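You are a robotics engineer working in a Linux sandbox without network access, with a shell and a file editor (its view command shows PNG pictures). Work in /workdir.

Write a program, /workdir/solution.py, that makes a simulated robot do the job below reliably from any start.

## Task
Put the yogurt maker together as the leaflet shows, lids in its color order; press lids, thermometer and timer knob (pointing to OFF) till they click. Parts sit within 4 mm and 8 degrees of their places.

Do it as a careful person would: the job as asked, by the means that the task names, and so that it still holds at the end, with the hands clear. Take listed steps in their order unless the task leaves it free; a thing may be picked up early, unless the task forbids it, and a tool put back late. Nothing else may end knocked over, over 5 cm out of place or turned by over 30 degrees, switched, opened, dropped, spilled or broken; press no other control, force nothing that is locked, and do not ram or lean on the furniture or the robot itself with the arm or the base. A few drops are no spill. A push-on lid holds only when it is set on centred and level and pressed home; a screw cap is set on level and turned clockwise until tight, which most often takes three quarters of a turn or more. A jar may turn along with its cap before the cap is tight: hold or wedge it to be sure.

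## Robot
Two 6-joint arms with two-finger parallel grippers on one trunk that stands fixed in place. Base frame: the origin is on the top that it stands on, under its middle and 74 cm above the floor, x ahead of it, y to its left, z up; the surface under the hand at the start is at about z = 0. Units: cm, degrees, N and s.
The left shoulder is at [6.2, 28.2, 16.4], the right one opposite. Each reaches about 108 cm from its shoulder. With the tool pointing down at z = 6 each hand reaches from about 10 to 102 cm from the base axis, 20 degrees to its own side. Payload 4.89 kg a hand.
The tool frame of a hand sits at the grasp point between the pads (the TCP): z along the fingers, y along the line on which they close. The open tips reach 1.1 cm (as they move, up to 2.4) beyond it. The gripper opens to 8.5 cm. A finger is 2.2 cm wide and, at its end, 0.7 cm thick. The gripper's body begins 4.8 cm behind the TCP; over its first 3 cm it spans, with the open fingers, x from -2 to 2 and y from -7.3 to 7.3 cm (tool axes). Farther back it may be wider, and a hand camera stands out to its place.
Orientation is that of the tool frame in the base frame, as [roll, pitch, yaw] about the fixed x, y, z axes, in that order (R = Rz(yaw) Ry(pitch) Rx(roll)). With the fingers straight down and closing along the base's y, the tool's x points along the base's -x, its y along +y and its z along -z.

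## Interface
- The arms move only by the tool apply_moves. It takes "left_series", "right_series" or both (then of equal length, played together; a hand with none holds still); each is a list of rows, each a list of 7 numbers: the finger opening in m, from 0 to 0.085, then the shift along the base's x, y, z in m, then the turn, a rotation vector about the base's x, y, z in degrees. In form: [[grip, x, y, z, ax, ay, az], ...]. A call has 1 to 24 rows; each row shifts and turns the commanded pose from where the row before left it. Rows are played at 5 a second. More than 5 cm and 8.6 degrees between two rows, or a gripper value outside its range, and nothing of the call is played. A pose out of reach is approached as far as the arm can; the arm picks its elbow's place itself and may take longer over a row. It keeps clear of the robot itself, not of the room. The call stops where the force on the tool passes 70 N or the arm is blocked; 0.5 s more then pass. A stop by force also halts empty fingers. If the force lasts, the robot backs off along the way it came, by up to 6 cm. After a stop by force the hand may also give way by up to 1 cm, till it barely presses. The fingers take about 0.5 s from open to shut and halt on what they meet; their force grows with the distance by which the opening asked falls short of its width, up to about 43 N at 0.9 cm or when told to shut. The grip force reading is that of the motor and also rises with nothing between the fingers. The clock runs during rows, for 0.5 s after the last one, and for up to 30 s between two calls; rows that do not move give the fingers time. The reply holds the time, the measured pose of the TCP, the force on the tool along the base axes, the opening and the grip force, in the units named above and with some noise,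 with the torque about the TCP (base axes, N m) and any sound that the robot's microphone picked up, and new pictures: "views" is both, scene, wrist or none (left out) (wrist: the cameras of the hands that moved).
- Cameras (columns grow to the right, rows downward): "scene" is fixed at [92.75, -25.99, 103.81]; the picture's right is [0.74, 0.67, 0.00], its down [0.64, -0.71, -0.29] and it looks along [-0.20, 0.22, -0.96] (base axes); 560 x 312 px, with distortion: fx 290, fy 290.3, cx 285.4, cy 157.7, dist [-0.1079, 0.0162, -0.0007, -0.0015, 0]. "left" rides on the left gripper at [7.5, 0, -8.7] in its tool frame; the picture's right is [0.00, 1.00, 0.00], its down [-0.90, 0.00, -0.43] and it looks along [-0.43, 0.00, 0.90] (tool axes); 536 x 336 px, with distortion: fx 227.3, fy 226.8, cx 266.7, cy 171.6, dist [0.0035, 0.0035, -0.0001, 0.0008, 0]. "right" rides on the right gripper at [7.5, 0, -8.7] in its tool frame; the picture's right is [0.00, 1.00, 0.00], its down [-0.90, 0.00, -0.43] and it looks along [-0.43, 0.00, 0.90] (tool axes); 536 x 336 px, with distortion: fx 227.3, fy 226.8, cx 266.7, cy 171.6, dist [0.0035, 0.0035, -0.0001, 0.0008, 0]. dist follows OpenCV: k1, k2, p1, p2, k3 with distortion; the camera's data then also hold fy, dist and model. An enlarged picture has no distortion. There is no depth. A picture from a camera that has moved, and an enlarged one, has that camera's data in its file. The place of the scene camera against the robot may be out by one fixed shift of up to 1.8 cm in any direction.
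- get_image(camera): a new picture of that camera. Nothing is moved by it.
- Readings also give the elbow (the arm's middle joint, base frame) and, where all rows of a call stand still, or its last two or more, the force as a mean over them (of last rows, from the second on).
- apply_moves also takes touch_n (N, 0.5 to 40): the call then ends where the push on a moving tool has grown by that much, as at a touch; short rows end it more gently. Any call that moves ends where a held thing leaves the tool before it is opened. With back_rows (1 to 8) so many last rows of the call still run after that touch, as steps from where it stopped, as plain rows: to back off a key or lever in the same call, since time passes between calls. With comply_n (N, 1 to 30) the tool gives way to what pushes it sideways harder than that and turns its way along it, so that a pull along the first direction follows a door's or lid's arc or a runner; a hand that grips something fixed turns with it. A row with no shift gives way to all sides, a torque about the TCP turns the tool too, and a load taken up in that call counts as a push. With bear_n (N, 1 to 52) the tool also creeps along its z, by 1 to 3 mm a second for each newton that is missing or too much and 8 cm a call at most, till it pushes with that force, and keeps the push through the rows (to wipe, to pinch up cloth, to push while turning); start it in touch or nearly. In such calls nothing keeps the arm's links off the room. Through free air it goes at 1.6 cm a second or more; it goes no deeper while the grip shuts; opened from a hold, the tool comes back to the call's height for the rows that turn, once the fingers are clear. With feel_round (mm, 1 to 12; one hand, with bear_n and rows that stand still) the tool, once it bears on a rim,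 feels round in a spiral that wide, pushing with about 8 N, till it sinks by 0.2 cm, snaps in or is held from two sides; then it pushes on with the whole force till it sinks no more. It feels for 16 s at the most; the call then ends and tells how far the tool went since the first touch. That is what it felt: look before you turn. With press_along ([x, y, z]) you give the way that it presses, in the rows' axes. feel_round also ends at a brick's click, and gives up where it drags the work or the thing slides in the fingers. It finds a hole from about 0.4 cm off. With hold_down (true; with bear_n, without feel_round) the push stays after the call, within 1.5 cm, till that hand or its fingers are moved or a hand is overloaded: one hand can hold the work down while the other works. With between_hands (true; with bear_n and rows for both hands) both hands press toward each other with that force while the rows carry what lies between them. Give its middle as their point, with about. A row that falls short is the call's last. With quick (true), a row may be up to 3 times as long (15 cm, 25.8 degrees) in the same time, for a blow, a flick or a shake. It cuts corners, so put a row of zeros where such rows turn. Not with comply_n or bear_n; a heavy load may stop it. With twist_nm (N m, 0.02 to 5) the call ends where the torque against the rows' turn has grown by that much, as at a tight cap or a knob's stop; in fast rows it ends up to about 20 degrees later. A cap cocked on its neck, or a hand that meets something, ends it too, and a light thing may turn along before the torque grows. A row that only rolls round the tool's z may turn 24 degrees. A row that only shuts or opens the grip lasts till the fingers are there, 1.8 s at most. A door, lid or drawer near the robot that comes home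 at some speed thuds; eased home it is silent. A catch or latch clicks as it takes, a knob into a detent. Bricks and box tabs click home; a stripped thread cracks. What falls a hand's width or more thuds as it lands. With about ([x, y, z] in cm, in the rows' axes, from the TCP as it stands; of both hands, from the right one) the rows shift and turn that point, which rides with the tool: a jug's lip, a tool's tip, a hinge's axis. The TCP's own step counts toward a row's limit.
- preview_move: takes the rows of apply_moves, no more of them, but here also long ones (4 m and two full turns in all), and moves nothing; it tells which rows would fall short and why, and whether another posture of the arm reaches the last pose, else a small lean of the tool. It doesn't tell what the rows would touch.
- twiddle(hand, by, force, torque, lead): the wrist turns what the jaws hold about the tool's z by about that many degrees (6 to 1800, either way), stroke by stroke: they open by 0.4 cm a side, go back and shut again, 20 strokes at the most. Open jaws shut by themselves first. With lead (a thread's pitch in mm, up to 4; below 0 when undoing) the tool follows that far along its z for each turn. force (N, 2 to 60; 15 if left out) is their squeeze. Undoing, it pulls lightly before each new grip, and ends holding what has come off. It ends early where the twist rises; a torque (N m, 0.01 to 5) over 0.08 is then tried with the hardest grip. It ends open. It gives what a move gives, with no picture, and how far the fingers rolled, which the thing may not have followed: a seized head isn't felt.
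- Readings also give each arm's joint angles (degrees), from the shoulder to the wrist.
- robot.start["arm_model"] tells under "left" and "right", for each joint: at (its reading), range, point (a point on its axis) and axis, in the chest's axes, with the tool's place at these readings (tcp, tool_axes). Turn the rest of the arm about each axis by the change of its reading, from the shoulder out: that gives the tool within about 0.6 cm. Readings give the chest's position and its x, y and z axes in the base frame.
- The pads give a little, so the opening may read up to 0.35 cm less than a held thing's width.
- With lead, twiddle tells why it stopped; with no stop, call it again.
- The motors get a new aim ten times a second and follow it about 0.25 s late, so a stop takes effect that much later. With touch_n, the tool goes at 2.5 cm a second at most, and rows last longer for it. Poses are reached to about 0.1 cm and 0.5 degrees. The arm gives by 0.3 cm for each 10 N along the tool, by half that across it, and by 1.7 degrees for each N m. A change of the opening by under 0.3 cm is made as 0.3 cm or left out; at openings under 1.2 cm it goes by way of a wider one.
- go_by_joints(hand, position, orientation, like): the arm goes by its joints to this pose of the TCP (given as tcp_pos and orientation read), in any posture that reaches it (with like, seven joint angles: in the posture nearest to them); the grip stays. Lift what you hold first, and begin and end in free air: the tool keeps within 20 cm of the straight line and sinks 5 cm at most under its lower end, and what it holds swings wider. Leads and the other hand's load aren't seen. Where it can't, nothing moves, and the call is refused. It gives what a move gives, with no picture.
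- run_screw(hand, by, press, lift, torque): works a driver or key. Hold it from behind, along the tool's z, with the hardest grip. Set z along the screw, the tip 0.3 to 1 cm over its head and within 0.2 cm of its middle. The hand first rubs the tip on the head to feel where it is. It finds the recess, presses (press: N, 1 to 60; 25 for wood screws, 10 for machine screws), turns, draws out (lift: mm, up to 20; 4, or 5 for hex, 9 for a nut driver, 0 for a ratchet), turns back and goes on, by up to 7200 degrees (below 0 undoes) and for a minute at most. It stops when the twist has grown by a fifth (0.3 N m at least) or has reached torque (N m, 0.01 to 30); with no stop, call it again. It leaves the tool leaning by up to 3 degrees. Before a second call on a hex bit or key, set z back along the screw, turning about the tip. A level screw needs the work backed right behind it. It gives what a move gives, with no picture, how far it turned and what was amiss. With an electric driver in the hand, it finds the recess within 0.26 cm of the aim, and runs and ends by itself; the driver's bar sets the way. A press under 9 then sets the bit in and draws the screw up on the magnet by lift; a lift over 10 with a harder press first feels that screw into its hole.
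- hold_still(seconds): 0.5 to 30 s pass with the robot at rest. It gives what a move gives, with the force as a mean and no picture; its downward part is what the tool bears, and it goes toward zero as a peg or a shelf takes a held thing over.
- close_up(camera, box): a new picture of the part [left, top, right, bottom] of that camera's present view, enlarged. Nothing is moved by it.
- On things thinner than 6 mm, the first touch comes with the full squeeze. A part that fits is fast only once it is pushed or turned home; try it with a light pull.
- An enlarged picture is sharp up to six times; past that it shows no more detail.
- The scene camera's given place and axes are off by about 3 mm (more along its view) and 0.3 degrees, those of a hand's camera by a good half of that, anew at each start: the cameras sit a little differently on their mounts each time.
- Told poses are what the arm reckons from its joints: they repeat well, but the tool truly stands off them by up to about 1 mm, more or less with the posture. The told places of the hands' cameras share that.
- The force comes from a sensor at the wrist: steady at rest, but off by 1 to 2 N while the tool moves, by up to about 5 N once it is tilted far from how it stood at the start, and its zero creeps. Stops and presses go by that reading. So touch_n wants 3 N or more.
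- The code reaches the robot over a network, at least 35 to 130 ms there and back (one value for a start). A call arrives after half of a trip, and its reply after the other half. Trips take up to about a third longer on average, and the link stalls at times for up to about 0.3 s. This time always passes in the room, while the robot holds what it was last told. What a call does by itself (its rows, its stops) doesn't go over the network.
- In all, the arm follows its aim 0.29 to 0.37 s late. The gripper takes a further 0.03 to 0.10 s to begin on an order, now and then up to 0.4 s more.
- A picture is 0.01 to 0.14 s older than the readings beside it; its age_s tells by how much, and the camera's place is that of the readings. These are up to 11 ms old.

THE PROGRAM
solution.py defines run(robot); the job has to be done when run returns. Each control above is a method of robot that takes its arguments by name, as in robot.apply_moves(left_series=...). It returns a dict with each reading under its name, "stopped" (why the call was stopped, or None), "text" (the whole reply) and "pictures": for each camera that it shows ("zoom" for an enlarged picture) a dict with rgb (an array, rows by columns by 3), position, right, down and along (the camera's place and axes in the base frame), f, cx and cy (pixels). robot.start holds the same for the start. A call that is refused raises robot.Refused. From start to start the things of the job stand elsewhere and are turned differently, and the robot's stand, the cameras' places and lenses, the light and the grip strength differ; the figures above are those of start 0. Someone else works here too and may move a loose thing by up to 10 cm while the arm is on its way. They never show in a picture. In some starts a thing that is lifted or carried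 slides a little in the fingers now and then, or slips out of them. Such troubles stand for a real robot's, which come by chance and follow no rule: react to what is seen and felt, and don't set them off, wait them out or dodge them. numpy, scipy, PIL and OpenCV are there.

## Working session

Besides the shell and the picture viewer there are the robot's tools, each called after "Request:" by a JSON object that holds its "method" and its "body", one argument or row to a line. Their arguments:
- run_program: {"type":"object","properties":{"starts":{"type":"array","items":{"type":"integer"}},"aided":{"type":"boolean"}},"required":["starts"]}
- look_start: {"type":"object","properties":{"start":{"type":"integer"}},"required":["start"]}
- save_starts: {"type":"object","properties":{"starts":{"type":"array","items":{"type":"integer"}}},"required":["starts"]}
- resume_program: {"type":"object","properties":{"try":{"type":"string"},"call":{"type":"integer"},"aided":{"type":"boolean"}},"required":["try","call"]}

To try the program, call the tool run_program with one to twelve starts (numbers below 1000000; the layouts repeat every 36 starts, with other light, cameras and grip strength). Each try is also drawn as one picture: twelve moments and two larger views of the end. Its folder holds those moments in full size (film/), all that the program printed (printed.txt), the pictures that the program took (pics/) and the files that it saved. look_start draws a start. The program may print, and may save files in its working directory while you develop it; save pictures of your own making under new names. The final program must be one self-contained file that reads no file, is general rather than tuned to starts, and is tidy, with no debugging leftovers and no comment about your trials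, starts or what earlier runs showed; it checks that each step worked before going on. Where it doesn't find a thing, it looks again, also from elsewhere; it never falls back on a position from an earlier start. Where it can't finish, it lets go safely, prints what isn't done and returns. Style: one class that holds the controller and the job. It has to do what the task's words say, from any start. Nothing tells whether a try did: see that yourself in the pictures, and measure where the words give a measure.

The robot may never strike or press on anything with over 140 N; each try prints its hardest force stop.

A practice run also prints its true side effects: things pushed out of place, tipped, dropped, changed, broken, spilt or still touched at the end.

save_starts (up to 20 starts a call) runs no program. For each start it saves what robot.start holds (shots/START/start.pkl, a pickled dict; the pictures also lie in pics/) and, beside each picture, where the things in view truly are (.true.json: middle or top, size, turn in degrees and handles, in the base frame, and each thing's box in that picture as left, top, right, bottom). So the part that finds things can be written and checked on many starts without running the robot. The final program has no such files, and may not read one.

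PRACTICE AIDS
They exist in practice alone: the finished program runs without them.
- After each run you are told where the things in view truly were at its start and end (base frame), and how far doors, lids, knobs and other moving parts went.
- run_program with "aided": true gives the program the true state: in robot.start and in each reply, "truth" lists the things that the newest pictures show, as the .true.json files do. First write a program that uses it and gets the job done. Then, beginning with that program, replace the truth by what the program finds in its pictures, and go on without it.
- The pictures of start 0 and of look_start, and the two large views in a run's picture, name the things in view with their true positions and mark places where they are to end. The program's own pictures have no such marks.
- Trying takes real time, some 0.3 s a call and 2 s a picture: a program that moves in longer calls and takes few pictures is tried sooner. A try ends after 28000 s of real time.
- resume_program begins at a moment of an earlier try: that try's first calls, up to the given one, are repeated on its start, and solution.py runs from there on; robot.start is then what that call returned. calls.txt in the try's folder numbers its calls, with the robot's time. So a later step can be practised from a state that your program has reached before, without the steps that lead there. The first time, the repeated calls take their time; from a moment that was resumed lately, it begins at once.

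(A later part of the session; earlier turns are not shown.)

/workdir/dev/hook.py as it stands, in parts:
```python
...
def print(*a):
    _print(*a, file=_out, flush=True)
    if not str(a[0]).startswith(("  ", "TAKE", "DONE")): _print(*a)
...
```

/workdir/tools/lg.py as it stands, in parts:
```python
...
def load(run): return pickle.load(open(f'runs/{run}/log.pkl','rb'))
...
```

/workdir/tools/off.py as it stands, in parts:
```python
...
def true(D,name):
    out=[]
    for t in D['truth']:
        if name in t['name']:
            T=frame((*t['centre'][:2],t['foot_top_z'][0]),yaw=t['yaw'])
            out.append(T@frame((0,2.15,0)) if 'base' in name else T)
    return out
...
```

```bash
cd /workdir && cat src/30_shapes.py src/40_sight.py
```

```text
    # ---------------------------------------------------------------- shapes

    @staticmethod
    def ring(radius, z, centre=(0, 0), count=40):
        """Points, tangents and outward directions of a level circle."""
        a = (np.arange(count) + 0.5) * 2 * np.pi / count
        out = np.stack([np.cos(a), np.sin(a), 0 * a], 1)
        return np.array([*centre, z]) + radius * out, np.cross(UP, out), out

    @staticmethod
    def line(start, end, out, spacing):
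        start, end = np.array(start, float), np.array(end, float)
        length = np.linalg.norm(end - start)
        count = max(1, int(round(length / spacing)))
        points = start + np.outer((np.arange(count) + 0.5) / count, end - start)
        return points, np.tile((end - start) / length, (count, 1)), np.tile(out, (count, 1))

    def oblong(self, x0, x1, y0, y1, z, spacing, corner=0.2):
        sides = [self.line((x0 + corner, y, z), (x1 - corner, y, z), (0.0, s, 0.0), spacing)
                 for y, s in ((y0, -1), (y1, 1))]
        sides += [self.line((x, y0 + corner, z), (x, y1 - corner, z), (s, 0.0, 0.0), spacing)
                  for x, s in ((x0, -1), (x1, 1))]
        return tuple(np.concatenate(a) for a in zip(*sides))

    @staticmethod
    def wall_shown(curve, eye):
        return np.einsum("ij,ij->i", curve[2], eye - curve[0]) > 0

    @staticmethod
    def only(curve, keep):
        return tuple(a[keep] for a in curve)

    def skirt(self, curve, eye, depth):
        """The outline of a wall that hangs from a curve: its foot where it faces the eye."""
        return curve[0] - np.outer(self.wall_shown(curve, eye) * depth, UP), curve[1], curve[2]

    def flanks(self, radius, z0, z1, eye, centre=(0, 0), spacing=0.25):
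        """The two straight outlines of an upright cylinder."""
        d = eye[:2] - centre
        swing = np.arccos(min(1.0, radius / max(np.linalg.norm(d), 1e-6)))
        sides = []
        for a in np.arctan2(d[1], d[0]) + np.array([-swing, swing]):
            out = np.array([np.cos(a), np.sin(a), 0.0])
            foot = np.array([*centre, 0.0]) + radius * out
            sides.append(self.line(foot + z0 * UP, foot + z1 * UP, out, spacing))
        both = tuple(np.concatenate(a) for a in zip(*sides))
        return self.only(both, np.full(len(both[0]), np.linalg.norm(d) > 0.2 * abs(eye[2] - z1)))

    def drum(self, radius, z0, z1, eye, centre=(0, 0), count=40, fillet=0.0, face=False):
        """The outline of an upright cylinder with rounded edges; with face, all of an end that is in view."""
        curves = [self.flanks(radius, z0 + fillet, z1 - fillet, eye, centre)]
        for z, sign in ((z0, -1), (z1, 1)):
            end, in_view = self.ring(radius - fillet, z - sign * fillet, centre, count), sign * (eye[2] - z) > 0
            points, tangents, outs = self.only(end, self.wall_shown(end, eye) != in_view)
            normals = np.cross(tangents, eye - points) * np.sign(eye[2] - z)
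            curves.append((points + fillet * normals / np.linalg.norm(normals, axis=1, keepdims=True), tangents, outs))
            if face and in_view:
                edge = self.ring(radius - 0.3 * fillet, z - 0.3 * sign * fillet, centre, count)
                curves.append(self.only(edge, self.wall_shown(edge, eye)))
        return tuple(np.concatenate(a) for a in zip(*curves))

    def outline(self, kind, eye, fine=True):
        """The edges of a part as seen from an eye in its frame: points, tangents, outsides, tints."""
        if kind == "base":
            inner = self.oblong(-11.6, 11.6, -8.1, 8.1, RIM_Z, 0.8, 0.8)
            curves = [(self.skirt(self.oblong(-11.99, 11.99, -8.49, 8.49, RIM_Z, 0.8, 0.4), eye, 0.7), "green"),
                      (self.skirt((inner[0], inner[1], -inner[2]), eye, 0.55), "green")]
            hidden = -8.5 - max(0.0, eye[1] + 8.5) * (RIM_Z - PANEL_Z) / (eye[2] - RIM_Z) - 0.2
            for (x0, y0, x1, y1), out, tint in PANEL_EDGES:
                edge = self.line((x0, y0, PANEL_Z - 0.02), (x1, y1, PANEL_Z - 0.02), (*out, 0.0), 0.45)
                curves.append((self.only(edge, edge[0][:, 1] < hidden), tint))
        elif kind == "shaft":
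            curves = [(self.ring(PIN_R, SHAFT_H, count=24), "any")]
        elif kind == "rack":
            rims = [self.ring(HOLE_R, PLATE_H, hole, 28) for hole in HOLES]
            rims = [(p, t, -o) for p, t, o in rims] + [self.oblong(-10.6, 10.6, -7.1, 7.1, PLATE_H, 0.7)]
            curves = [(self.skirt(c, eye, PLATE_T), "any") for c in rims]
        elif kind == "knob":
            curves = [(self.drum(KNOB_R, 0, KNOB_H, eye, count=60, fillet=0.25), "dark"),
                      (self.oblong(0.075, 1.31, -0.156, 0.156, KNOB_H - 0.01, 0.06, 0.08), "light")]
        elif kind == "jar":
            points, tangents, outs = self.ring(MOUTH_R, JAR_H, count=50)
            sideways = np.cross(tangents, eye - points)
            sideways /= np.linalg.norm(sideways, axis=1, keepdims=True)
            curves = [((points + side * BEAD_R * sideways, tangents, side * sideways), "any") for side in (1, -1)]
            walls = self.drum(JAR_R, 0, 5.2, eye, count=60, fillet=0.38), self.drum(BODY_R, FOOT_0, 5.2, eye, fillet=FOOT_F)
            curves += [(self.only(wall, (wall[0][:, 2] < top) & fine), "any") for wall, top in zip(walls, (4.5, 2.0))]
        elif kind in LABELS:
            face = self.ring(LID_R - 0.074, LID_H + 0.03, count=60)
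            curves = [(self.drum(LID_R, 0, LID_H, eye, count=60, fillet=0.05), kind),
                      (self.only(face, self.wall_shown(face, eye)), "light")]
        elif kind == "cover":
            curves = [(self.drum(HANDLE_R, COVER_H - 0.15, HANDLE_H, eye, fillet=0.2), "green"),
                      (self.drum(GROMMET_R, COVER_H, GROMMET_H, eye, (GROMMET_X, 0)), "dark")]
        elif kind == "holder":
            curves = [(self.flanks(HOLDER_R, 0.6, HOLDER_H - 0.3, eye), "dark"),
                      (self.ring(BORE_R, HOLDER_H, count=16), "dark"),
                      (self.ring(HOLDER_R, HOLDER_H, count=20), "any")]
        elif kind == "grommet":
            curves = [(self.drum(GROMMET_R, COVER_H - GROMMET_H, 0, eye), "dark")]
        elif kind == "dial":
            tick = self.oblong(1.065, 1.38, -0.045, 0.045, 0.0, 0.08, 0.02)
            curves = [(tuple(a @ turn("z", angle).T for a in tick), "dark") for angle in np.arange(-45, 226, 22.5)]
            curves.append((self.ring(0.16, 0.074, count=16), "dark"))
        else:
            stem = self.flanks(STEM_R, -HEAD_H - STEM_L + 0.3, -HEAD_H - 0.1, eye, spacing=0.2)
            if eye[2] > -HEAD_H:
                behind = (-HEAD_H - stem[0][:, 2]) / (eye[2] - stem[0][:, 2]) * np.linalg.norm(eye[:2])
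                stem = self.only(stem, behind > HEAD_R + 0.2)
            curves = [(self.drum(HEAD_R, -HEAD_H, 0, eye, fillet=0.1, face=True), "any"), (stem, "any")]
        points, tangents, outs = (np.concatenate([c[k] for c, _ in curves]) for k in range(3))
        return points, tangents, outs, np.concatenate([np.full(len(c[0]), t, object) for c, t in curves])

    def patches(self, kind, lying):
        """Places on a part that show (+1) or lack (-1) a colour, in groups of equal weight."""
        def disc(radius, z, centre=(0, 0)):
            return np.concatenate([self.ring(radius * k, z, centre, n)[0] for k, n in ((0.35, 3), (0.75, 8))])

        def round_(radius, z, centre=(0, 0)):
            return self.ring(radius, z, centre, 12)[0]

        if kind == "base":
            groups = [(self.oblong(-11.8, 11.8, -8.3, 8.3, RIM_Z, 2.5)[0], "green", 1),
                      (self.oblong(-10.6, 10.6, -7.1, 7.1, RIM_Z, 4)[0], "green", -1),
                      (self.line((3, -11.6, PANEL_Z), (11, -11.6, PANEL_Z), UP, 1.5)[0], "green", 1)]
            return groups + [(self.line((a, -11.65, PANEL_Z), (b, -11.65, PANEL_Z), UP, 0.9)[0], colour, 1)
                             for colour, (a, b) in LABELS.items()]
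        if kind == "rack":
            plate = [(x, y, PLATE_H) for x in (-10, -3.6, 3.6, 10) for y in (-6.4, -3.9, 3.9, 6.4)]
            plate += [(x, 0, PLATE_H) for x in (-9.5, -7.2, 0, 7.2, 9.5)]
            holes = np.concatenate([self.ring(1.7, PLATE_H, hole, 4)[0] for hole in HOLES])
            return [(np.array(plate), "hole", -1), (holes, "hole", 1)]
        if kind == "knob":
            return [(disc(KNOB_R, KNOB_H), "dark", 1), (round_(KNOB_R + 1.0, KNOB_H), "dark", -1),
                    (self.line((0.3, 0, KNOB_H), (1.3, 0, KNOB_H), UP, 0.25)[0], "line", 1)]
        if kind == "jar" and lying:
            inside = [(0, y, z) for y in (-1.5, -0.5, 0.5, 1.5) for z in (0.8, 2.4, 4.0, 5.6)]
            beside = [(0, y, z) for y in (-3.4, 3.4) for z in (0.5, 2.0, 3.5, 5.0, 6.5)]
            beyond = [(0, y, z) for y in (-1.5, 0, 1.5) for z in (-2.0, JAR_H + 2.0)]
            return [(inside, "glass", 1), (beside + beyond, "glass", -1)]
        if kind == "jar":
            return [(self.ring(MOUTH_R, JAR_H, count=28)[0], "line", 1),
                    (self.ring(MOUTH_R, JAR_H, count=20)[0], "line", 1), (round_(1.4, JAR_H), "line", -1)]
        if kind in LABELS:
            return [(disc(LID_R, LID_H), kind, 1), (round_(LID_R - 0.35, LID_H), kind, 1),
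                    (round_(LID_R + 0.9, LID_H), kind, -1)]
        if kind == "cover":
            return [(disc(HANDLE_R, HANDLE_H), "green", 1), (round_(HANDLE_R + 1.6, HANDLE_H), "green", -1),
                    (self.ring(0.62, GROMMET_H, (GROMMET_X, 0), 8)[0], "dark", 1),
                    (round_(GROMMET_R + 0.8, GROMMET_H, (GROMMET_X, 0)), "dark", -1)]
        if kind == "holder":
            return [(self.ring(0.08, HOLDER_H, count=3)[0], "spot", 1), (round_(0.56, HOLDER_H), "spot", -1)]
        return [(np.concatenate([self.ring(0.9, -HEAD_H / 2, count=6)[0], [-2 * UP]]), "busy", 1)]

    # ---------------------------------------------------------------- seeing

    def make_view(self, hand, picture, tool, gap):
        """A picture with its camera, the tool's pose and a mask of what the fingers leave free."""
        axes = np.stack([picture["right"], picture["down"], picture["along"]], 1)
        view = SimpleNamespace(
            hand=hand, rgb=np.asarray(picture["rgb"], np.float32), tool=tool, gap=gap,
            told=frame(picture["position"], Rotation.from_matrix(axes).as_matrix()),
            focal=np.array([picture["f"], picture.get("fy", picture["f"])]),
            centre=np.array([picture["cx"], picture["cy"]]), dist=picture.get("dist"))
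        view.pose = view.told @ self.mount[hand]
        view.free = np.zeros(view.rgb.shape[:2], np.uint8)
        view.free[2:-2, 2:-2] = 1
        tip, half = tip_reach(gap), gap / 2
        for side in (-1, 1):
            for x, y0, y1, z0, z1 in ((1.2, half - 0.1, half + 0.85, tip - 4, tip + 0.1),
                                      (1.0, half, half + 1.35, tip - 4, tip - 0.8),
                                      (1.8, half - 0.1, half + 3.4, -5.2, tip - 3.9), (1.8, 0, 8, -7, -5)):
                self.hide(view, carry(tool, [(a, side * b, c) for a in (-x, x) for b in (y0, y1) for c in (z0, z1)]))
        return view

    def hide(self, view, points):
        """Marks the picture as not to be trusted within the hull of some points."""
        pixels = np.clip(self.project(view, points), -4000, 4000).astype(np.int32)
        cv2.fillConvexPoly(view.free, cv2.convexHull(pixels), 0)

    @staticmethod
    def project(view, points, pose=None):
        pose = view.pose if pose is None else pose
        local = (points - pose[:3, 3]) @ pose[:3, :3]
        flat = local[..., :2] / np.maximum(local[..., 2:], 0.5)
        if view.dist is not None:
            k1, k2, p1, p2 = view.dist[:4]
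            x, y = np.clip(flat[..., 0], -3, 3), np.clip(flat[..., 1], -3, 3)
            r2 = x * x + y * y
            gain = 1 + k1 * r2 + k2 * r2 * r2
            flat = np.stack([x * gain + 2 * p1 * x * y + p2 * (r2 + 2 * x * x),
                             y * gain + 2 * p2 * x * y + p1 * (r2 + 2 * y * y)], -1)
        return flat * view.focal + view.centre

    @staticmethod
    def sample(image, pixels):
        pixels = np.asarray(pixels, np.float32)
        flat = pixels.reshape(len(pixels), -1, 2)
        values = cv2.remap(image, flat[..., 0], flat[..., 1], cv2.INTER_LINEAR)
        return values.reshape(pixels.shape[:-1] + image.shape[2:])

    def plan_view(self, view, place, xs, ys):
        """The picture laid out on the x-y plane of a pose, and where it can be trusted."""
        points = carry(place, np.stack([*np.meshgrid(xs, ys), np.zeros((len(ys), len(xs)))], -1))
        pixels = self.project(view, points)
        ratio = view.focal[0] * (xs[1] - xs[0]) / abs((view.pose[:3, 3] - place[:3, 3]) @ place[:3, 2])
        rgb = cv2.GaussianBlur(view.rgb, (0, 0), 0.4 * ratio) if ratio > 1.5 else view.rgb
        return self.sample(rgb, pixels), self.sample(view.free, pixels).astype(np.float32)

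    @staticmethod
    def cue(name, rgb, cell):
        """How much each cell of a plan view shows a colour or a kind of mark, from 0 to 1."""
        log = np.log(cv2.GaussianBlur(rgb, (0, 0), 0.6) + 8)
        a, b, level = log[..., 0] - log[..., 1], log[..., 2] - log[..., 1], log.mean(2)
        if name == "green":
            return ramp(-a - b, 0.06, 0.13) * ramp(b - a, -0.3, -0.18)
        if name == "red":
            return ramp(a + b, 0.06, 0.18) * ramp(a, 0.1, 0.2)
        if name == "blue":
            return ramp(b - a, 0.13, 0.24)
        if name == "yellow":
            return ramp(a - b, 0.15, 0.28) * ramp(-0.5 * b - a, -0.02, 0.04)
        if name == "busy":
            return ramp(np.sqrt(np.abs(cv2.cornerMinEigenVal(level, int(1.6 / cell)))), 0.0, 0.055)
        if name in ("cos", "sin"):
            gx, gy = cv2.Sobel(log, -1, 1, 0) / 8, cv2.Sobel(log, -1, 0, 1) / 8
            power = (gx * gx + gy * gy).mean(2) + 0.018 ** 2
            field = (gx * gx - gy * gy if name == "cos" else 2 * gx * gy).mean(2) / power
            return cv2.GaussianBlur(field, (0, 0), 0.7)
        width, operation, low, high = {"line": (0.8, cv2.MORPH_TOPHAT, 0.04, 0.16),
                                       "glass": (8.0, cv2.MORPH_TOPHAT, 0.03, 0.15),
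                                       "spot": (1.0, cv2.MORPH_BLACKHAT, 0.15, 0.5),
                                       "hole": (6.5, cv2.MORPH_BLACKHAT, 0.1, 0.3),
                                       "dark": (4.6, cv2.MORPH_BLACKHAT, 0.25, 0.55)}[name]
        size = 2 * int(round(width / cell / 2)) + 1
        kernel = cv2.getStructuringElement(cv2.MORPH_ELLIPSE if size < 15 else cv2.MORPH_RECT, (size, size))
        return ramp(cv2.morphologyEx(level, operation, kernel), low, high)

    def search(self, views, kind, stances, centre, reach, count=1, spacing=2.0):
        """The best matches of a part about a centre, as (score, pose); stances give height and rotation."""
        cell, rim = (0.25, 20) if kind in ("base", "rack") else (0.125, 9 if kind in ("cover", "jar") else 6)
        inner, pad = int(reach / cell), int(rim / cell)
        size, steps = 2 * inner + 1, np.arange(-inner - pad, inner + pad + 1) * cell
        plans, layers = {}, {}

        def layer(k, level, name):
            if (k, level) not in plans:
                plans[k, level] = self.plan_view(views[k], frame((*centre[:2], level * 0.2)), steps, steps)
            if (k, level, name) not in layers:
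                rgb, free = plans[k, level]
                values = self.cue(name, rgb, cell)
                if name in ("cos", "sin"):
                    layers[k, level, name] = values * cv2.erode(free, np.ones((5, 5)))
                else:
                    layers[k, level, name] = (2 * values - 1) * free
            return layers[k, level, name]

        def add(total, k, point, name, weight):
            column, row = np.round(point[:2] / cell).astype(int) + pad
            window = layer(k, int(round(point[2] / 0.2)), name)[row:row + size, column:column + size]
            total += np.float32(weight) * window

        best, which = np.full((size, size), -9, np.float32), np.zeros((size, size), int)
        for index, stance in enumerate(stances):
            total, groups = np.zeros((size, size), np.float32), self.patches(kind, tipped(stance))
            for k, view in enumerate(views):
                for points, name, sign in groups:
                    for point in carry(stance, points):
                        add(total, k, point, name, sign / len(points))
                eye = view.pose[:3, 3] - (*centre[:2], 0)
                points, tangents = self.outline(kind, carry(inverse(stance), eye), fine=tipped(stance))[:2]
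                pick = np.linspace(0, len(points) - 1, 40 if cell < 0.2 else 70).astype(int)
                for point, tangent in zip(carry(stance, points[pick]), tangents[pick] @ stance[:3, :3].T):
                    flat = tangent[:2] - tangent[2] * (eye - point)[:2] / (eye - point)[2]
                    angle = 2 * np.arctan2(flat[1], flat[0])
                    add(total, k, point, "cos", -np.cos(angle) / len(pick))
                    add(total, k, point, "sin", -np.sin(angle) / len(pick))
            total /= len(views) * (len(groups) + 1)
            which[total > best] = index
            best = np.maximum(best, total)
        found = []
        for _ in range(count):
            row, column = np.unravel_index(np.argmax(best), best.shape)
            shift = (centre[0] + (column - inner) * cell, centre[1] + (row - inner) * cell, 0)
            found.append((float(best[row, column]), frame(shift) @ stances[which[row, column]]))
            cv2.circle(best, (int(column), int(row)), int(spacing / cell), -9, -1)
        return found

    def trace(self, view, kind, pose, reach):
        """Looks for the part's edges in a picture, within a reach (cm) of where a pose puts them."""
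        points, tangents, outs, tints = self.outline(kind, carry(inverse(pose), view.pose[:3, 3]))
        pixels = self.project(view, carry(pose, points))
        along = self.project(view, carry(pose, points + 0.01 * tangents)) - pixels
        outward = self.project(view, carry(pose, points + 0.01 * outs)) - pixels
        along /= np.linalg.norm(along, axis=1, keepdims=True) + 1e-9
        across = along[:, ::-1] * (1, -1)
        across *= np.where(np.sum(across * outward, 1, keepdims=True) < 0, -1, 1)
        scale = view.focal[0] / np.linalg.norm(carry(pose, points.mean(0)) - view.pose[:3, 3])
        span = max(reach * scale, 1.5)
        offsets = np.arange(-int(2 * span + 6), int(2 * span + 6) + 1) * 0.5
        grid = (pixels[:, None, None] + offsets[None, :, None, None] * across[:, None, None]
                + np.array([-1.2, 0, 1.2])[None, None, :, None] * along[:, None, None])
        profiles = self.sample(view.rgb, grid).mean(2)
        free = cv2.erode(self.sample(view.free, grid[:, :, 1]), np.ones((1, 5))) > 0
        if kind in LABELS:
            profiles[tints == kind] *= 130 / (profiles[tints == kind].mean(2, keepdims=True) + 15)
        slope = -2 * gaussian_filter1d(profiles, 1.8, 1, order=1)
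        response = np.where((tints == "any")[:, None], np.sqrt(np.mean(slope ** 2, 2)),
                            np.einsum("nsc,nc->ns", slope, np.array([TINT[t] for t in tints], np.float32)))
        response = np.maximum(response, 0)
        peak = np.zeros_like(free)
        peak[:, 1:-1] = (response[:, 1:-1] > response[:, :-2]) & (response[:, 1:-1] >= response[:, 2:])
        peak &= free & (np.abs(offsets) <= span)
        merit = np.sqrt(response) * peak * np.exp(-0.7 * (offsets / span) ** 2)
        rows, k = np.arange(len(points)), np.clip(np.argmax(merit, 1), 1, len(offsets) - 2)
        before, top, after = (response[rows, k + d] for d in (-1, 0, 1))
        offset = offsets[k] + 0.25 * (after - before) / np.maximum(2 * top - before - after, 1e-6)
        seen = free[:, np.abs(offsets) <= 1].all(1)
        trust = ramp(top, 1.0, 3.5) * (merit[rows, k] > 0) * seen
        offset = np.where(trust > 0, offset, 0)
        return SimpleNamespace(points=points, pixels=pixels, across=across, offset=offset, trust=trust, seen=seen,
                               scale=scale, support=peak * ramp(response, 0.7, 12.0) ** 0.5)

    def vote(self, views, kind, pose, freedom, axes):
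        """The pose, within some freedom of a given one, whose edges find the most support in some pictures."""
        points = self.outline(kind, carry(inverse(pose), views[0].pose[:3, 3]))[0]
        size = np.linalg.norm(points - points.mean(0), axis=1).max()
        loose = np.array(freedom) > 0
        trials = np.random.default_rng(0).uniform(-1, 1, (min(20000, 300 * 3 ** loose.sum()), 6)).astype(np.float32)
        for share in (1.0, 0.3):
            limit, pivot = share * np.array(freedom), carry(pose, points.mean(0))
            probes = [nudged(pose, 0.1 * step, axes, pivot) for step in np.diag(limit)]
            score = -0.01 * share * len(views) * (trials ** 2 @ loose)
            for view in views:
                t = self.trace(view, kind, pose, np.linalg.norm(limit[:3]) + size * np.radians(limit[3:].max()))
                moved = np.array([self.project(view, carry(probe, t.points)) for probe in probes])
                slopes = np.sum((moved - t.pixels) * t.across, 2).astype(np.float32) / 0.1
                blur = max(1.5, 2.4 * np.mean(np.linalg.norm(slopes, axis=0)) / len(trials) ** (1 / loose.sum()))
                support = np.minimum(gaussian_filter1d(t.support, blur, 1) * blur * 2.5, 1)
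                width = support.shape[1]
                columns = np.clip(np.rint(2 * trials @ slopes).astype(int) + width // 2, 0, width - 1)
                score += support[np.arange(len(support)), columns].mean(1)
            pose = nudged(pose, limit * trials[np.argmax(score)], axes, pivot)
        return pose

    def refine(self, views, kind, start, freedom, axes=np.eye(3), mount=False):
        """Fits a part's pose to its edges in some pictures, and on request the camera's mount too.

        freedom limits the shift along and the turn about each of the axes. The result holds the
        pose, the share of the outline that is in view and the share of that which was found.
        """
        spread = np.array([*freedom, *[0.17 * mount] * 6], float)
        loose = spread > 0
        if not mount:
            start = self.vote(views, kind, start, freedom, axes)
        pivot = carry(start, self.outline(kind, carry(inverse(start), views[0].pose[:3, 3]))[0].mean(0))

        def unpack(x):
            full = np.zeros(12)
            full[loose] = x * spread[loose]
            return nudged(start, full[:6], axes, pivot), nudged(np.eye(4), full[6:], np.eye(3), np.zeros(3))

        def misfit(x):
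            pose, camera = unpack(x)
            errors = []
            for view, t in zip(views, traces):
                pixels = self.project(view, carry(pose, t.points), view.told @ camera if mount else None)
                error = (np.sum((pixels - t.pixels) * t.across, 1) - t.offset) / (0.25 * reach * t.scale + 0.15)
                errors.append(t.trust * np.sign(error) * np.sqrt(np.log1p(error * error)))
            return np.concatenate(errors + [0.5 * x])

        x = np.zeros(loose.sum())
        for reach in (0.8, 0.8, 0.5, 0.5, 0.3, 0.15, 0.1, 0) if mount else (0.09, 0.09, 0):
            pose, camera = unpack(x)
            if mount:
                for view in views:
                    view.pose = view.told @ camera
            traces = [self.trace(view, kind, pose, reach or 0.1) for view in views]
            if reach:
                x = least_squares(misfit, x, method="lm", xtol=1e-4, ftol=1e-5, max_nfev=300).x
        seen = np.concatenate([t.seen for t in traces])
        hits = np.concatenate([t.trust * (np.abs(t.offset) < max(1.0, 0.05 * t.scale)) for t in traces])
        return SimpleNamespace(pose=pose, mount=camera, seen=seen.mean(), match=hits.sum() / max(seen.sum(), 1))
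```

```bash
cd /workdir && cat src/45_find.py; cat dev/hook.py; cat x.sh; cat dev/d2.py; cat dev/slip.py
```

```text
    def look(self, at=None, span=0.0):
        """A picture of the working hand's camera, if wanted enlarged to a span (cm) about a point."""
        hand, lens, zoom = self.hand, self.lens[self.hand], 1.0
        if at is not None:
            camera = self.tool() @ inverse(lens.tool) @ lens.told
            size = np.array(lens.free.shape[::-1], float)
            zoom = min(size[1] * np.linalg.norm(at - camera[:3, 3]) / (span * lens.focal[1]), 4.0)
        if zoom > 1.15:
            half = size / (2 * zoom)
            middle = np.clip(self.project(lens, np.asarray(at), camera), half, size - half)
            box = np.round([*(middle - half), *(middle + half)]).astype(int).tolist()
            picture = self.robot.close_up(camera=hand, box=box)["pictures"]["zoom"]
        else:
            picture = self.robot.get_image(camera=hand)["pictures"][hand]
        return self.make_view(hand, picture, self.tool(), self.gap())

    def close_look(self, kind, pose):
        down, span = {"thermometer": (1.5, 9), "jar": (2, 10), "knob": (0, 5)}.get(kind, (0, 7.5))
        return self.look(carry(pose, (0, 0, GRASP[kind][3] - down)), 30 if kind in LARGE else span)

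    def look_round(self, point, span):
        """Pictures of a point from three sides, with the hand above it."""
        views = []
        for yaw in (-110, 0, 110):
            self.travel(self.above(frame(point + 14 * UP, downward(yaw))))
            views.append(self.look(point, span))
        return views

    # ---------------------------------------------------------------- finding

    @staticmethod
    def stances(kind, z=TRAY_Z):
        """The ways in which a part may stand on a surface; the thermometer stands in its holder."""
        span, step = {"base": (360, 3), "rack": (180, 3), "cover": (360, 2.5), "knob": (360, 12)}.get(kind, (1, 1))
        z += (HOLDER_H + HEAD_H - 0.1) * (kind == "thermometer")
        return [frame((0, 0, z), yaw=yaw) for yaw in np.arange(0, span, step)]

    def tumbles(self, kind):
        """The ways in which a part may stand or lie on its tray."""
        rests = {"thermometer": ((90, HEAD_R), (68, 2.05), (145, 0.5), (180, 0.0)), "jar": ((90, JAR_R),)}
        return self.stances(kind) + [
            frame((0, 0, TRAY_Z + height), turn("z", yaw) @ turn("y", lean))
            for lean, height in rests.get(kind, ()) for yaw in np.arange(0, 360, {145: 15, 180: 360}.get(lean, 7.5))]

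    def by_needle(self, view, pose):
        """A thermometer's pose, turned about its stem as the red needle in a picture tells."""
        rings = np.stack([self.ring(radius, 0.05, count=120)[0] for radius in (0.45, 0.6, 0.75)])
        rgb = self.sample(view.rgb, self.project(view, carry(pose, rings))) + 8
        redness = gaussian_filter1d(np.log(rgb[..., 0] / rgb[..., 1]).mean(0), 1.5, mode="wrap")
        return pose @ frame(yaw=3 * (np.argmax(redness) + 0.5) - NEEDLE_AT)

    def examine(self, views, kind, guess, reach=0.5, rise=0.0):
        """Fits a resting part near a guess, up to a reach (cm) off it and a rise above or below it."""
        if tipped(guess):
            axes = turn("z", heading(guess[:3, 1]) - 90)
            return self.refine(views, kind, guess, (reach, reach, rise, 0, 12 * rise, 8), axes)
        if kind == "thermometer":
            fit = self.refine(views, kind, guess, (reach, reach, rise, 0, 0, 0))
            for spin in (13, 8):
                fit = self.refine(views, "dial", self.by_needle(views[0], fit.pose), (reach, reach, rise, 0, 0, spin))
            return fit
        lean = 25 * rise * (kind not in LARGE)
        return self.refine(views, kind, guess, (reach, reach, rise, lean, lean, SPIN.get(kind, 0)))

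    def explain(self, views, kind, guess):
        """Fits a part near a guess; as one that rests on something else only where that fits clearly better."""
        level = self.examine(views, kind, guess)
        raised = self.examine(views, kind, level.pose, 1.2, 0.8)
        return raised if raised.match > level.match + 0.1 else level

    @staticmethod
    def fits(kind, fit):
        return fit.match > (FAINT if kind == "jar" and tipped(fit.pose) else MATCH)

    def measure(self, view, kind, guess, reach=0.5):
        """The pose of a part that rests near a guess."""
        fit = self.examine([view], kind, guess, reach)
        return self.need(fit.pose if self.fits(kind, fit) and fit.seen > 0.1 else None, f"the {kind} is not where it was")

    def find_base(self):
        """Finds the base, and on its known shape how each hand's camera sits on its mount."""
        for shift in (0, 8, -8):
            views = []
            for self.hand in ("left", "right"):
                self.travel(frame((52 + shift, (30 - abs(shift)) * SIDE[self.hand], 36), downward(0)))
                views.append(self.look())
            score, self.base.pose = self.search(views, "base", self.stances("base", 0.0), (57, 0), 24)[0]
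            if score > 0.3 and all(self.calibrate(far) for far in views):
                return
        raise RuntimeError("the base is not in sight")

    def calibrate(self, far):
        self.use(far.hand)
        near = []
        for yaw in (0, 110, -110):
            self.travel(frame((*self.base.pose[:2, 3], 21), downward(yaw)))
            near.append(self.look())
        start = self.search(near, "base", self.stances("base", 0.0), self.base.pose[:2, 3], 11)[0][1]
        fit = self.refine(near + [far], "base", start, (1, 1, 0, 0, 0, 3), mount=True)
        self.base.pose, self.mount[far.hand] = fit.pose, fit.mount
        return fit.match > 0.7

    def check_base(self, yaw=0.0):
        """Measures the base anew from above, by its cover once that is on; what is fitted has moved along."""
        mark = next((part for part in self.fitted if part.kind == "cover"), self.base)
        self.travel(self.above(frame(mark.pose[:3, 3] + 18 * UP, downward(yaw))))
        view, kind, place = self.look(), mark.kind, mark.pose[:3, 3]
        guesses = mark.pose, self.search([view], kind, self.stances(kind, place[2]), place, 12)[0][1]
        best = max((self.examine([view], kind, guess) for guess in guesses), key=lambda fit: fit.match)
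        self.need(best.match > MATCH, f"the {kind} is not where it was")
        change = best.pose @ inverse(mark.pose)
        for thing in (self.base, *self.fitted):
            thing.pose = change @ thing.pose

    def survey(self):
        """Lists the parts that lie loose on the working hand's side of the base, each time from other places."""
        hand = self.hand
        centre = self.base.pose[:2, 3] + (4, 30 * SIDE[hand])
        views, (ahead, aside, swing) = [], next(self.vantages[hand])
        for way in (-1, 1):
            self.travel(frame((centre[0] + ahead, centre[1] - aside * way, 32), downward(90 * way + swing)))
            self.fingers(8.5)
            views.append(self.look())
            self.hide(views[-1], carry(self.base.pose, self.hull("base")))
        placed = [part for part in self.loose if part.hand == hand and apart(part.pose, self.base.pose) < 14]
        self.loose = [part for part in self.loose if part.hand != hand]

        def missing(kind):
            return STOCK[hand][kind] - sum(part.kind == kind for part in self.loose + self.fitted)

        def note(part):
            self.loose.append(part)
            for view in views:
                self.hide(view, carry(part.pose, self.hull(part.kind)))

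        for kind in STOCK[hand]:
            if kind != "thermometer":
                for score, pose in self.search(views, kind, self.stances(kind), centre, 22, missing(kind)):
                    if score > (0.35 if kind == "holder" else 0.6):
                        note(SimpleNamespace(kind=kind, pose=pose, hand=hand))
        for part in placed:
            if missing(part.kind) and self.sight(part):
                note(part)
        for kind in STOCK[hand]:
            if missing(kind) and kind != "holder":
                poses = [pose for _, pose in self.search(views, kind, self.tumbles(kind), centre, 22, 8, 5.0)]
                if kind != "thermometer":
                    fits = sorted((self.explain(views, kind, pose) for pose in poses), key=lambda fit: -fit.match)
                    poses = [fit.pose for fit in fits if fit.match > FAINT]
                for part in (SimpleNamespace(kind=kind, pose=pose, hand=hand) for pose in poses[:4]):
                    if missing(kind) and self.sight(part):
                        note(part)

    def sight(self, part, yaw=0.0):
        """Measures a loose part from above, in doubt from three sides; tells whether it is there."""
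        kind, guess, fit = part.kind, part.pose, None
        reach = 10 if kind in LARGE else 3.5
        if kind != "thermometer" and tilt(guess) < 3:
            top = carry(guess, GRASP[kind][3] * UP)
            self.travel(self.above(frame(top + (14 if kind in LARGE else 9) * UP, downward(yaw))))
            views = [self.look(top, 30 if kind in LARGE else 14)]
            fit = self.examine(views, kind, self.search(views, kind, self.stances(kind, guess[2, 3]), top, reach)[0][1])
            guess = fit.pose if fit.match > MATCH else guess
        if fit is None or fit.match < SURE:
            middle = carry(guess, self.hull(kind).mean(0))
            views = self.look_round(middle - UP, 30 if kind in LARGE else 18)
            stances = self.tumbles(kind) + [frame(guess[2, 3] * UP, guess[:3, :3])]
            twins = [other.pose for other in self.loose + self.fitted if other.kind == kind and other is not part]
            guesses = [pose for score, pose in self.search(views, kind, stances, middle, max(reach, 6), 6, 1.0)
                       if score > 0.33 and all(apart(pose, twin) > 2 for twin in twins)]
            fit = max((self.explain(views, kind, pose) for pose in guesses[:4]), key=lambda fit: fit.match, default=None)
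        if fit is None or not self.fits(kind, fit):
            return False
        part.pose = fit.pose
        return True

    # ---------------------------------------------------------------- room

    def bulk(self, kind):
        """Points on the upper edges of a part."""
        if kind == "base":
            curves = [self.oblong(-12, 12, -8.5, 8.5, RIM_Z, 0.5), self.oblong(-11.6, 11.6, -8.1, 8.1, RIM_Z, 0.5)]
        elif kind == "rack":
            curves = [self.oblong(-10.6, 10.6, -7.1, 7.1, PLATE_H, 0.5)]
            curves += [self.ring(0.7, POST_H, (x, 0), 8) for x in (-3.6, 3.6)]
        elif kind == "cover":
            curves = [self.oblong(-11.4, 11.4, -7.9, 7.9, COVER_H, 0.5), self.ring(HANDLE_R, HANDLE_H)]
        elif kind == "thermometer":
            curves = [self.ring(HEAD_R, 0), self.ring(HEAD_R, -HEAD_H), self.line(-UP, -5.2 * UP, UP, 0.4)]
        elif kind == "jar":
            curves = [self.ring(JAR_R, z) for z in np.linspace(0, JAR_H, 6)]
        else:
            curves = [self.ring(*{"knob": (KNOB_R, KNOB_H), "holder": (HOLDER_R, HOLDER_H)}.get(kind, (LID_R, LID_H)))]
        return np.concatenate([curve[0] for curve in curves])

    def hull(self, kind):
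        """Points that enclose a part."""
        top = self.bulk(kind)
        return top if kind in TIPPED else np.concatenate([top, top * (1.03, 1.03, 0)])

    def obstacles(self, but=None):
        things = [thing for thing in [self.base] + self.loose + self.fitted if thing is not but]
        return np.concatenate([carry(thing.pose, self.bulk(thing.kind)) for thing in things] + self.snags)

    @staticmethod
    def clearance(tool, opening, points):
        """The least distance of the gripper from some points, on its way to a pose along its own axis."""
        x, y, z = carry(inverse(tool), points).T
        half, tip = opening / 2, tip_reach(opening - 1.3)
        boxes = ((-1.1, 1.1, half + 0.8, tip), (-1.1, 1.1, half + 1.3, tip - 1), (-2, 2, half + 3.2, tip - 4),
                 (-2, 2, 7.3, -4.8), (-4.2, 4.2, 4.2, -7.8), (3, 10.5, 3, -6.5))
        least = 9.0
        for x0, x1, side, front in boxes:
            outside = np.stack([np.maximum(x0 - x, x - x1), np.abs(y) - side, z - front])
            least = min(least, np.min(np.linalg.norm(np.maximum(outside, 0), axis=0) + np.minimum(outside.max(0), 0)))
        return float(least)

    def merit(self, tool, opening, points):
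        """How good a tool pose is: room counts most, then an easy wrist."""
        room = min(self.clearance(tool, opening, points), carry(tool, (10.5, 0, -6.5))[2] - 1.5)
        return min(room, 0.3) * 4 + min(room, 1.2) - abs(self.yaw(tool)) / 400 - self.strain(tool)


# ---- development hooks
import pickle, sys
np.set_printoptions(precision=2, suppress=True, linewidth=200)
NAMES = {"base": "maker base", "rack": "jar rack", "jar": "yogurt jar", "cover": "clear cover", "thermometer": "thermometer",
         "red": "red jar lid", "yellow": "yellow jar lid", "blue": "blue jar lid", "knob": "knob", "dial": "thermometer"}
LOG, VIEWS = [], {}
_print, _out = print, open("log.txt", "w")
def print(*a):
    _print(*a, file=_out, flush=True)
    if not str(a[0]).startswith(("  ", "TAKE", "DONE")): _print(*a)
_Job = YogurtMakerJob
class YogurtMakerJob(_Job):
    def make_view(self, hand, picture, tool, gap):
        v = super().make_view(hand, picture, tool, gap); v.picture = picture; v.truth = getattr(self.robot, "truth_now", None); v.index = getattr(self.robot, "shots", 0); v.mount = self.mount[hand]
        return v
    def note(self, what, kind, views, fit):
        v = views[-1]; e = ""
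        c = carry(fit.pose, {"base": (0, -2.15, 2.85), "rack": (0, 0, 2.3), "jar": (0, 0, 3.4), "cover": (0, 0, 3.85), "thermometer": (0, 0, -2.5), "dial": (0, 0, -2.5), "knob": (0, 0, .8)}.get(kind, (0, 0, .62)))
        T = [t for t in (v.truth or []) if NAMES.get(kind, "?") in t["name"]]
        t = min(T, key=lambda t: np.linalg.norm(c - t["centre"])) if T else None
        if t: e = f"err {c - t['centre']} yaw {wrap(heading(fit.pose[:3, 0]) - t['yaw']):.1f} truetilt {t['tilt']}"
        print(f"  #{v.index} c{self.robot.calls} {what} {kind} at {fit.pose[:3, 3]} yaw {heading(fit.pose[:3, 0]):.1f} tilt {tilt(fit.pose):.1f} m{fit.match:.2f} s{fit.seen:.2f} {e}")
        LOG.append(dict(what=what, kind=kind, pose=fit.pose, match=fit.match, true=t, index=v.index,
                        views=[dict(hand=v.hand, picture=v.picture, tool=v.tool, gap=v.gap, free=np.packbits(v.free), pose=v.pose, truth=v.truth) for v in views]))
    def refine(self, views, kind, *a, **k):
        fit = super().refine(views, kind, *a, **k); f = sys._getframe(1); who = f.f_code.co_name
        while who in ("measure", "examine", "explain", "<listcomp>", "<genexpr>", "<lambda>"): f = f.f_back; who = f.f_code.co_name
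        self.note(who, kind, views, fit)
        if k.get("mount"): print("  mount", fit.mount[:3, 3], Rotation.from_matrix(fit.mount[:3, :3]).as_rotvec(degrees=True))
        return fit
    def search(self, views, kind, *a, **k):
        found = super().search(views, kind, *a, **k)
        for score, pose in found: self.note("search-" + sys._getframe(1).f_code.co_name, kind, views, SimpleNamespace(pose=pose, match=score, seen=0))
        return found
    def feel(self, *a, **k):
        left = super().feel(*a, **k); who = sys._getframe(1).f_code.co_name
        if who != "sink" and (left > 0.15 or who == "press"): print(f"  c{self.robot.calls} feel in {who} left {left:.2f} F {self.reply[self.hand + '_wrist_force']}")
        return left
    def sink(self, *a):
        left = super().sink(*a); print(f"  c{self.robot.calls} sink left {left:.2f} F {self.reply[self.hand + '_wrist_force']} T {self.reply[self.hand + '_ft_torque']}"); return left
    def press(self, part):
        z = part.pose[2, 3]; self.robot.peak = 0
        try: super().press(part)
        finally: print(f"  c{self.robot.calls} press peak {self.robot.peak} dz {part.pose[2, 3] - z:.2f} snapped {self.snapped}")
    def sight(self, part, *a):
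        ok = super().sight(part, *a)
        if not ok: print(f"NOT SIGHTED {part.kind} c{self.robot.calls}")
        return ok
    def take(self, part, tool, *a):
        print(f"TAKE {part.kind} c{self.robot.calls} t={self.reply['time_s']} yaw {self.yaw(tool):.0f} lean {180 - tilt(tool):.0f} room {self.clearance(tool, a[1], self.obstacles(part)):.2f}")
        super().take(part, tool, *a); print("  gap", self.gap(), "held", self.load.held[:3, 3])
    def check_load(self):
        old = self.load.held; super().check_load(); new = self.load.held; d = np.linalg.norm(new[:3, 3] - old[:3, 3])
        print(f"SLID {self.load.part.kind} c{self.robot.calls}" if d > 0.15 else "  load", new[:3, 3] - old[:3, 3], Rotation.from_matrix(new[:3, :3] @ old[:3, :3].T).as_rotvec(degrees=True), "gap", self.gap())
    def fit(self, *a):
        part = super().fit(*a); print(f"DONE {part.kind} c{self.robot.calls} t={self.reply['time_s']} in base {carry(inverse(self.base.pose), part.pose[:3, 3])}")
        STATES[self.robot.calls] = pickle.dumps({k: v for k, v in self.__dict__.items() if k not in ("robot", "reply", "vantages")})
        return part
STATES = {}
class Spy:
    def __init__(self, robot): self.r = robot; self.start = robot.start; self.Refused = robot.Refused; self.shots = self.calls = self.peak = 0; self.truth_now = None; self.final = {}
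    def __getattr__(self, name):
        f = getattr(self.r, name)
        def g(**k):
            self.calls += 1
            r = f(**k)
            if r.get("pictures"): self.shots += 1; self.truth_now = r.get("truth")
            self.peak = max([self.peak] + [r[h + "_wrist_force"][2] for h in SIDE if h + "_wrist_force" in r])
            heard = [l for l in r["text"].split("\n") if any(w in l.lower() for w in ("sound", "heard", "snap", "click", "thud", "crack"))]
            if heard: print("  HEARD" if heard == ["heard: snap"] else f"HEARD c{self.calls}", r.get("time_s"), heard)
            if k.get("feel_round"): print(f"SPIRAL c{self.calls}", [l for l in r["text"].split("\n") if not l.startswith(("left_", "right_", "chest", "time_s", "stops so far"))])
            if r.get("stopped") and "as much as was asked" not in r["stopped"]: print(f"STOP c{self.calls}", r.get("time_s"), r["stopped"])
            return r
        return g
def run(robot):
    try:
        YogurtMakerJob(Spy(robot)).run()
    except Exception:
        import traceback; print("CRASH", traceback.format_exc()[-700:])
    finally:
        pickle.dump(LOG, open("log.pkl", "wb")); pickle.dump(STATES, open("states.pkl", "wb"))
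#!/bin/bash
cd /workdir; cat src/*.py dev/hook.py dev/x0.py $1 > solution.py
DROPS, WHEN, GAP, UNTIL = ["knob", "rack", "red", "red", "yellow", "blue", "cover", "thermometer"], (-1, 2), 1, "none"

# ---- staged drops (practice only): the fingers open early in the first carry of chosen parts
_Job2 = YogurtMakerJob
class YogurtMakerJob(_Job2):
    drops = None
    def travel(self, goal):
        if self.drops is None: self.drops, self.rng = list(DROPS), np.random.default_rng(int(abs(self.base.pose[0, 3] * 1000 + self.tool()[1, 3] * 100)))
        if self.load and self.load.part.kind in self.drops and sys._getframe(1).f_code.co_name == "enter" and not tipped(self.load.part.pose) and not getattr(self, "just", False):
            kind = self.load.part.kind; self.drops.remove(kind); self.just = True
            a, b = self.above(self.tool()), self.above(goal)
            steps = self.steps(self.tool(), a, 4.0) + [STILL] * GAP; k = len(steps) + int(self.rng.integers(*WHEN)); steps = (steps + self.steps(a, b, 4.0))[:k + 2]
            rows = [[(self.grip[self.hand] if i < k else self.load.width + 0.5) / 100, *(float(x) / 100 for x in s[:3]), *map(float, s[3:])] for i, s in enumerate(steps)]
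            self.reply = self.robot.apply_moves(**{self.hand + "_series": rows}); print(f"STAGED drop of {kind} c{self.robot.calls}")
            self.play([STILL] * 3)
        super().travel(goal)
    def fit(self, *a):
        self.just = False
        if a[0] == UNTIL: raise RuntimeError("practice ends here")
        return super().fit(*a)
```

```bash
cd /workdir && ls; ls shots | tr '\n' ' '; ls runs | tr '\n' ' '; ls shots/3 shots/3/pics; python3 -c "
import json,glob
f=glob.glob('shots/3/pics/*scene*.true.json')[0]
d=json.load(open(f)); print(type(d)); 
for t in (d if isinstance(d,list) else d.get('things',d)): print(str(t)[:200])
"; ls v | head -50
```

```text
build.sh
dev
pics
runs
shots
solution.py
src
start0
tools
v
x.sh
0 1 10 11 12 13 14 15 16 17 19 2 20 21 22 23 24 25 26 27 28 29 3 30 31 32 33 34 35 36 37 4 5 53 54 6 7 8 9 002_start1 004_start1 005_start10 006_start10 007_start0 007_start1 007_start11 007_start12 007_start14 007_start19 007_start2 007_start21 007_start26 007_start30 007_start35 007_start9 008_start3 009_start3 010_start3 011_start3 011_start4 012_start0 012_start15 012_start35 012_start5 013_start35 014_start35 015_start1 015_start15 015_start3 015_start35 016_start1 017_start3 018_start3 019_start15 020_start0 020_start12 020_start19 020_start2 020_start35 020_start9 021_start0 021_start2 021_start3 021_start35 022_start1 022_start12 022_start15 022_start17 022_start2 022_start24 022_start35 022_start9 023_start17 024_start12 025_start12 026_start10 026_start11 026_start12 026_start13 026_start17 026_start4 026_start5 026_start6 026_start7 026_start8 027_start20 027_start22 028_start22 029_start20 029_start22 030_start16 030_start20 030_start23 031_start14 031_start25 031_start27 shots/3:
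pics
start.pkl

shots/3/pics:
000_left.json
000_left.png
000_left.true.json
000_right.json
000_right.png
000_right.true.json
000_scene.json
000_scene.png
000_scene.true.json
<class 'dict'>
{'name': 'yogurt maker base', 'centre': [49.6, -7.0, 2.9], 'size': [24.0, 21.3, 5.7], 'yaw': 90.0, 'tilt': 0, 'foot_top_z': [0.0, 5.7], 'box': [261, 92, 364, 186]}
{'name': 'jar rack', 'centre': [39.6, -34.7, 2.8], 'size': [21.2, 14.2, 4.6], 'yaw': 93.0, 'tilt': 0, 'foot_top_z': [0.5, 5.1], 'box': [208, 48, 284, 109]}
{'name': 'yogurt jar', 'centre': [60.3, -41.5, 3.9], 'size': [4.8, 4.8, 6.8], 'yaw': 93.0, 'tilt': 0, 'foot_top_z': [0.5, 7.3], 'box': [185, 109, 205, 131]}
{'name': 'yogurt jar', 'centre': [52.5, -41.9, 3.9], 'size': [4.8, 4.8, 6.8], 'yaw': 93.0, 'tilt': 0, 'foot_top_z': [0.5, 7.3], 'box': [197, 86, 217, 110]}
{'name': 'yogurt jar', 'centre': [60.0, -33.7, 3.9], 'size': [4.8, 4.8, 6.8], 'yaw': 93.0, 'tilt': 0, 'foot_top_z': [0.5, 7.3], 'box': [209, 117, 227, 140]}
{'name': 'yogurt jar', 'centre': [52.1, -34.0, 3.9], 'size': [4.8, 4.8, 6.8], 'yaw': 93.0, 'tilt': 0, 'foot_top_z': [0.5, 7.3], 'box': [220, 96, 239, 118]}
{'name': 'yogurt jar', 'centre': [59.6, -25.8, 3.9], 'size': [4.8, 4.8, 6.8], 'yaw': 93.0, 'tilt': 0, 'foot_top_z': [0.5, 7.3], 'box': [233, 127, 250, 150]}
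{'name': 'yogurt jar', 'centre': [51.7, -26.1, 3.9], 'size': [4.8, 4.8, 6.8], 'yaw': 93.0, 'tilt': 0, 'foot_top_z': [0.5, 7.3], 'box': [244, 105, 261, 127]}
{'name': 'clear cover', 'centre': [39.0, 21.9, 4.4], 'size': [22.8, 15.8, 7.7], 'yaw': 91.0, 'tilt': 0, 'foot_top_z': [0.5, 8.2], 'box': [367, 109, 442, 188]}
{'name': 'red jar lid', 'centre': [51.9, 21.0, 1.1], 'size': [5.3, 5.3, 1.2], 'yaw': 91.0, 'tilt': 0, 'foot_top_z': [0.5, 1.8], 'box': [384, 176, 403, 194]}
{'name': 'red jar lid', 'centre': [59.6, 29.1, 1.1], 'size': [5.3, 5.3, 1.2], 'yaw': 91.0, 'tilt': 0, 'foot_top_z': [0.5, 1.8], 'box': [400, 211, 419, 230]}
{'name': 'yellow jar lid', 'centre': [59.8, 13.1, 1.1], 'size': [5.3, 5.3, 1.2], 'yaw': 91.0, 'tilt': 0, 'foot_top_z': [0.5, 1.8], 'box': [350, 188, 368, 207]}
{'name': 'yellow jar lid', 'centre': [51.8, 29.0, 1.1], 'size': [5.3, 5.3, 1.2], 'yaw': 91.0, 'tilt': 0, 'foot_top_z': [0.5, 1.8], 'box': [409, 187, 428, 205]}
{'name': 'blue jar lid', 'centre': [59.7, 21.1, 1.1], 'size': [5.3, 5.3, 1.2], 'yaw': 91.0, 'tilt': 0, 'foot_top_z': [0.5, 1.8], 'box': [375, 199, 393, 218]}
{'name': 'blue jar lid', 'centre': [52.0, 13.0, 1.1], 'size': [5.3, 5.3, 1.2], 'yaw': 91.0, 'tilt': 0, 'foot_top_z': [0.5, 1.8], 'box': [359, 165, 378, 184]}
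{'name': 'dial thermometer', 'centre': [56.9, 35.9, 3.4], 'size': [3.4, 3.4, 5.0], 'yaw': 91.0, 'tilt': 0, 'foot_top_z': [0.9, 5.9], 'box': [433, 214, 446, 226]}
a.png
b.png
cal.pkl
cal10.pkl
leaflets.pkl
sol_011.py
src_011
src_015
src_022
src_026
src_027
```

```bash
cd /workdir; ls runs/026_start4 runs/026_start4/film | head -40
```

```text
runs/026_start4:
calls.txt
film
film.png
log.pkl
log.txt
pics
printed.txt
solution.py
states.pkl

runs/026_start4/film:
00_0s.png
01_44s.png
02_69s.png
03_103s.png
04_154s.png
05_198s.png
06_276s.png
07_347s.png
08_485s.png
09_664s.png
10_737s.png
11_833s.png
```

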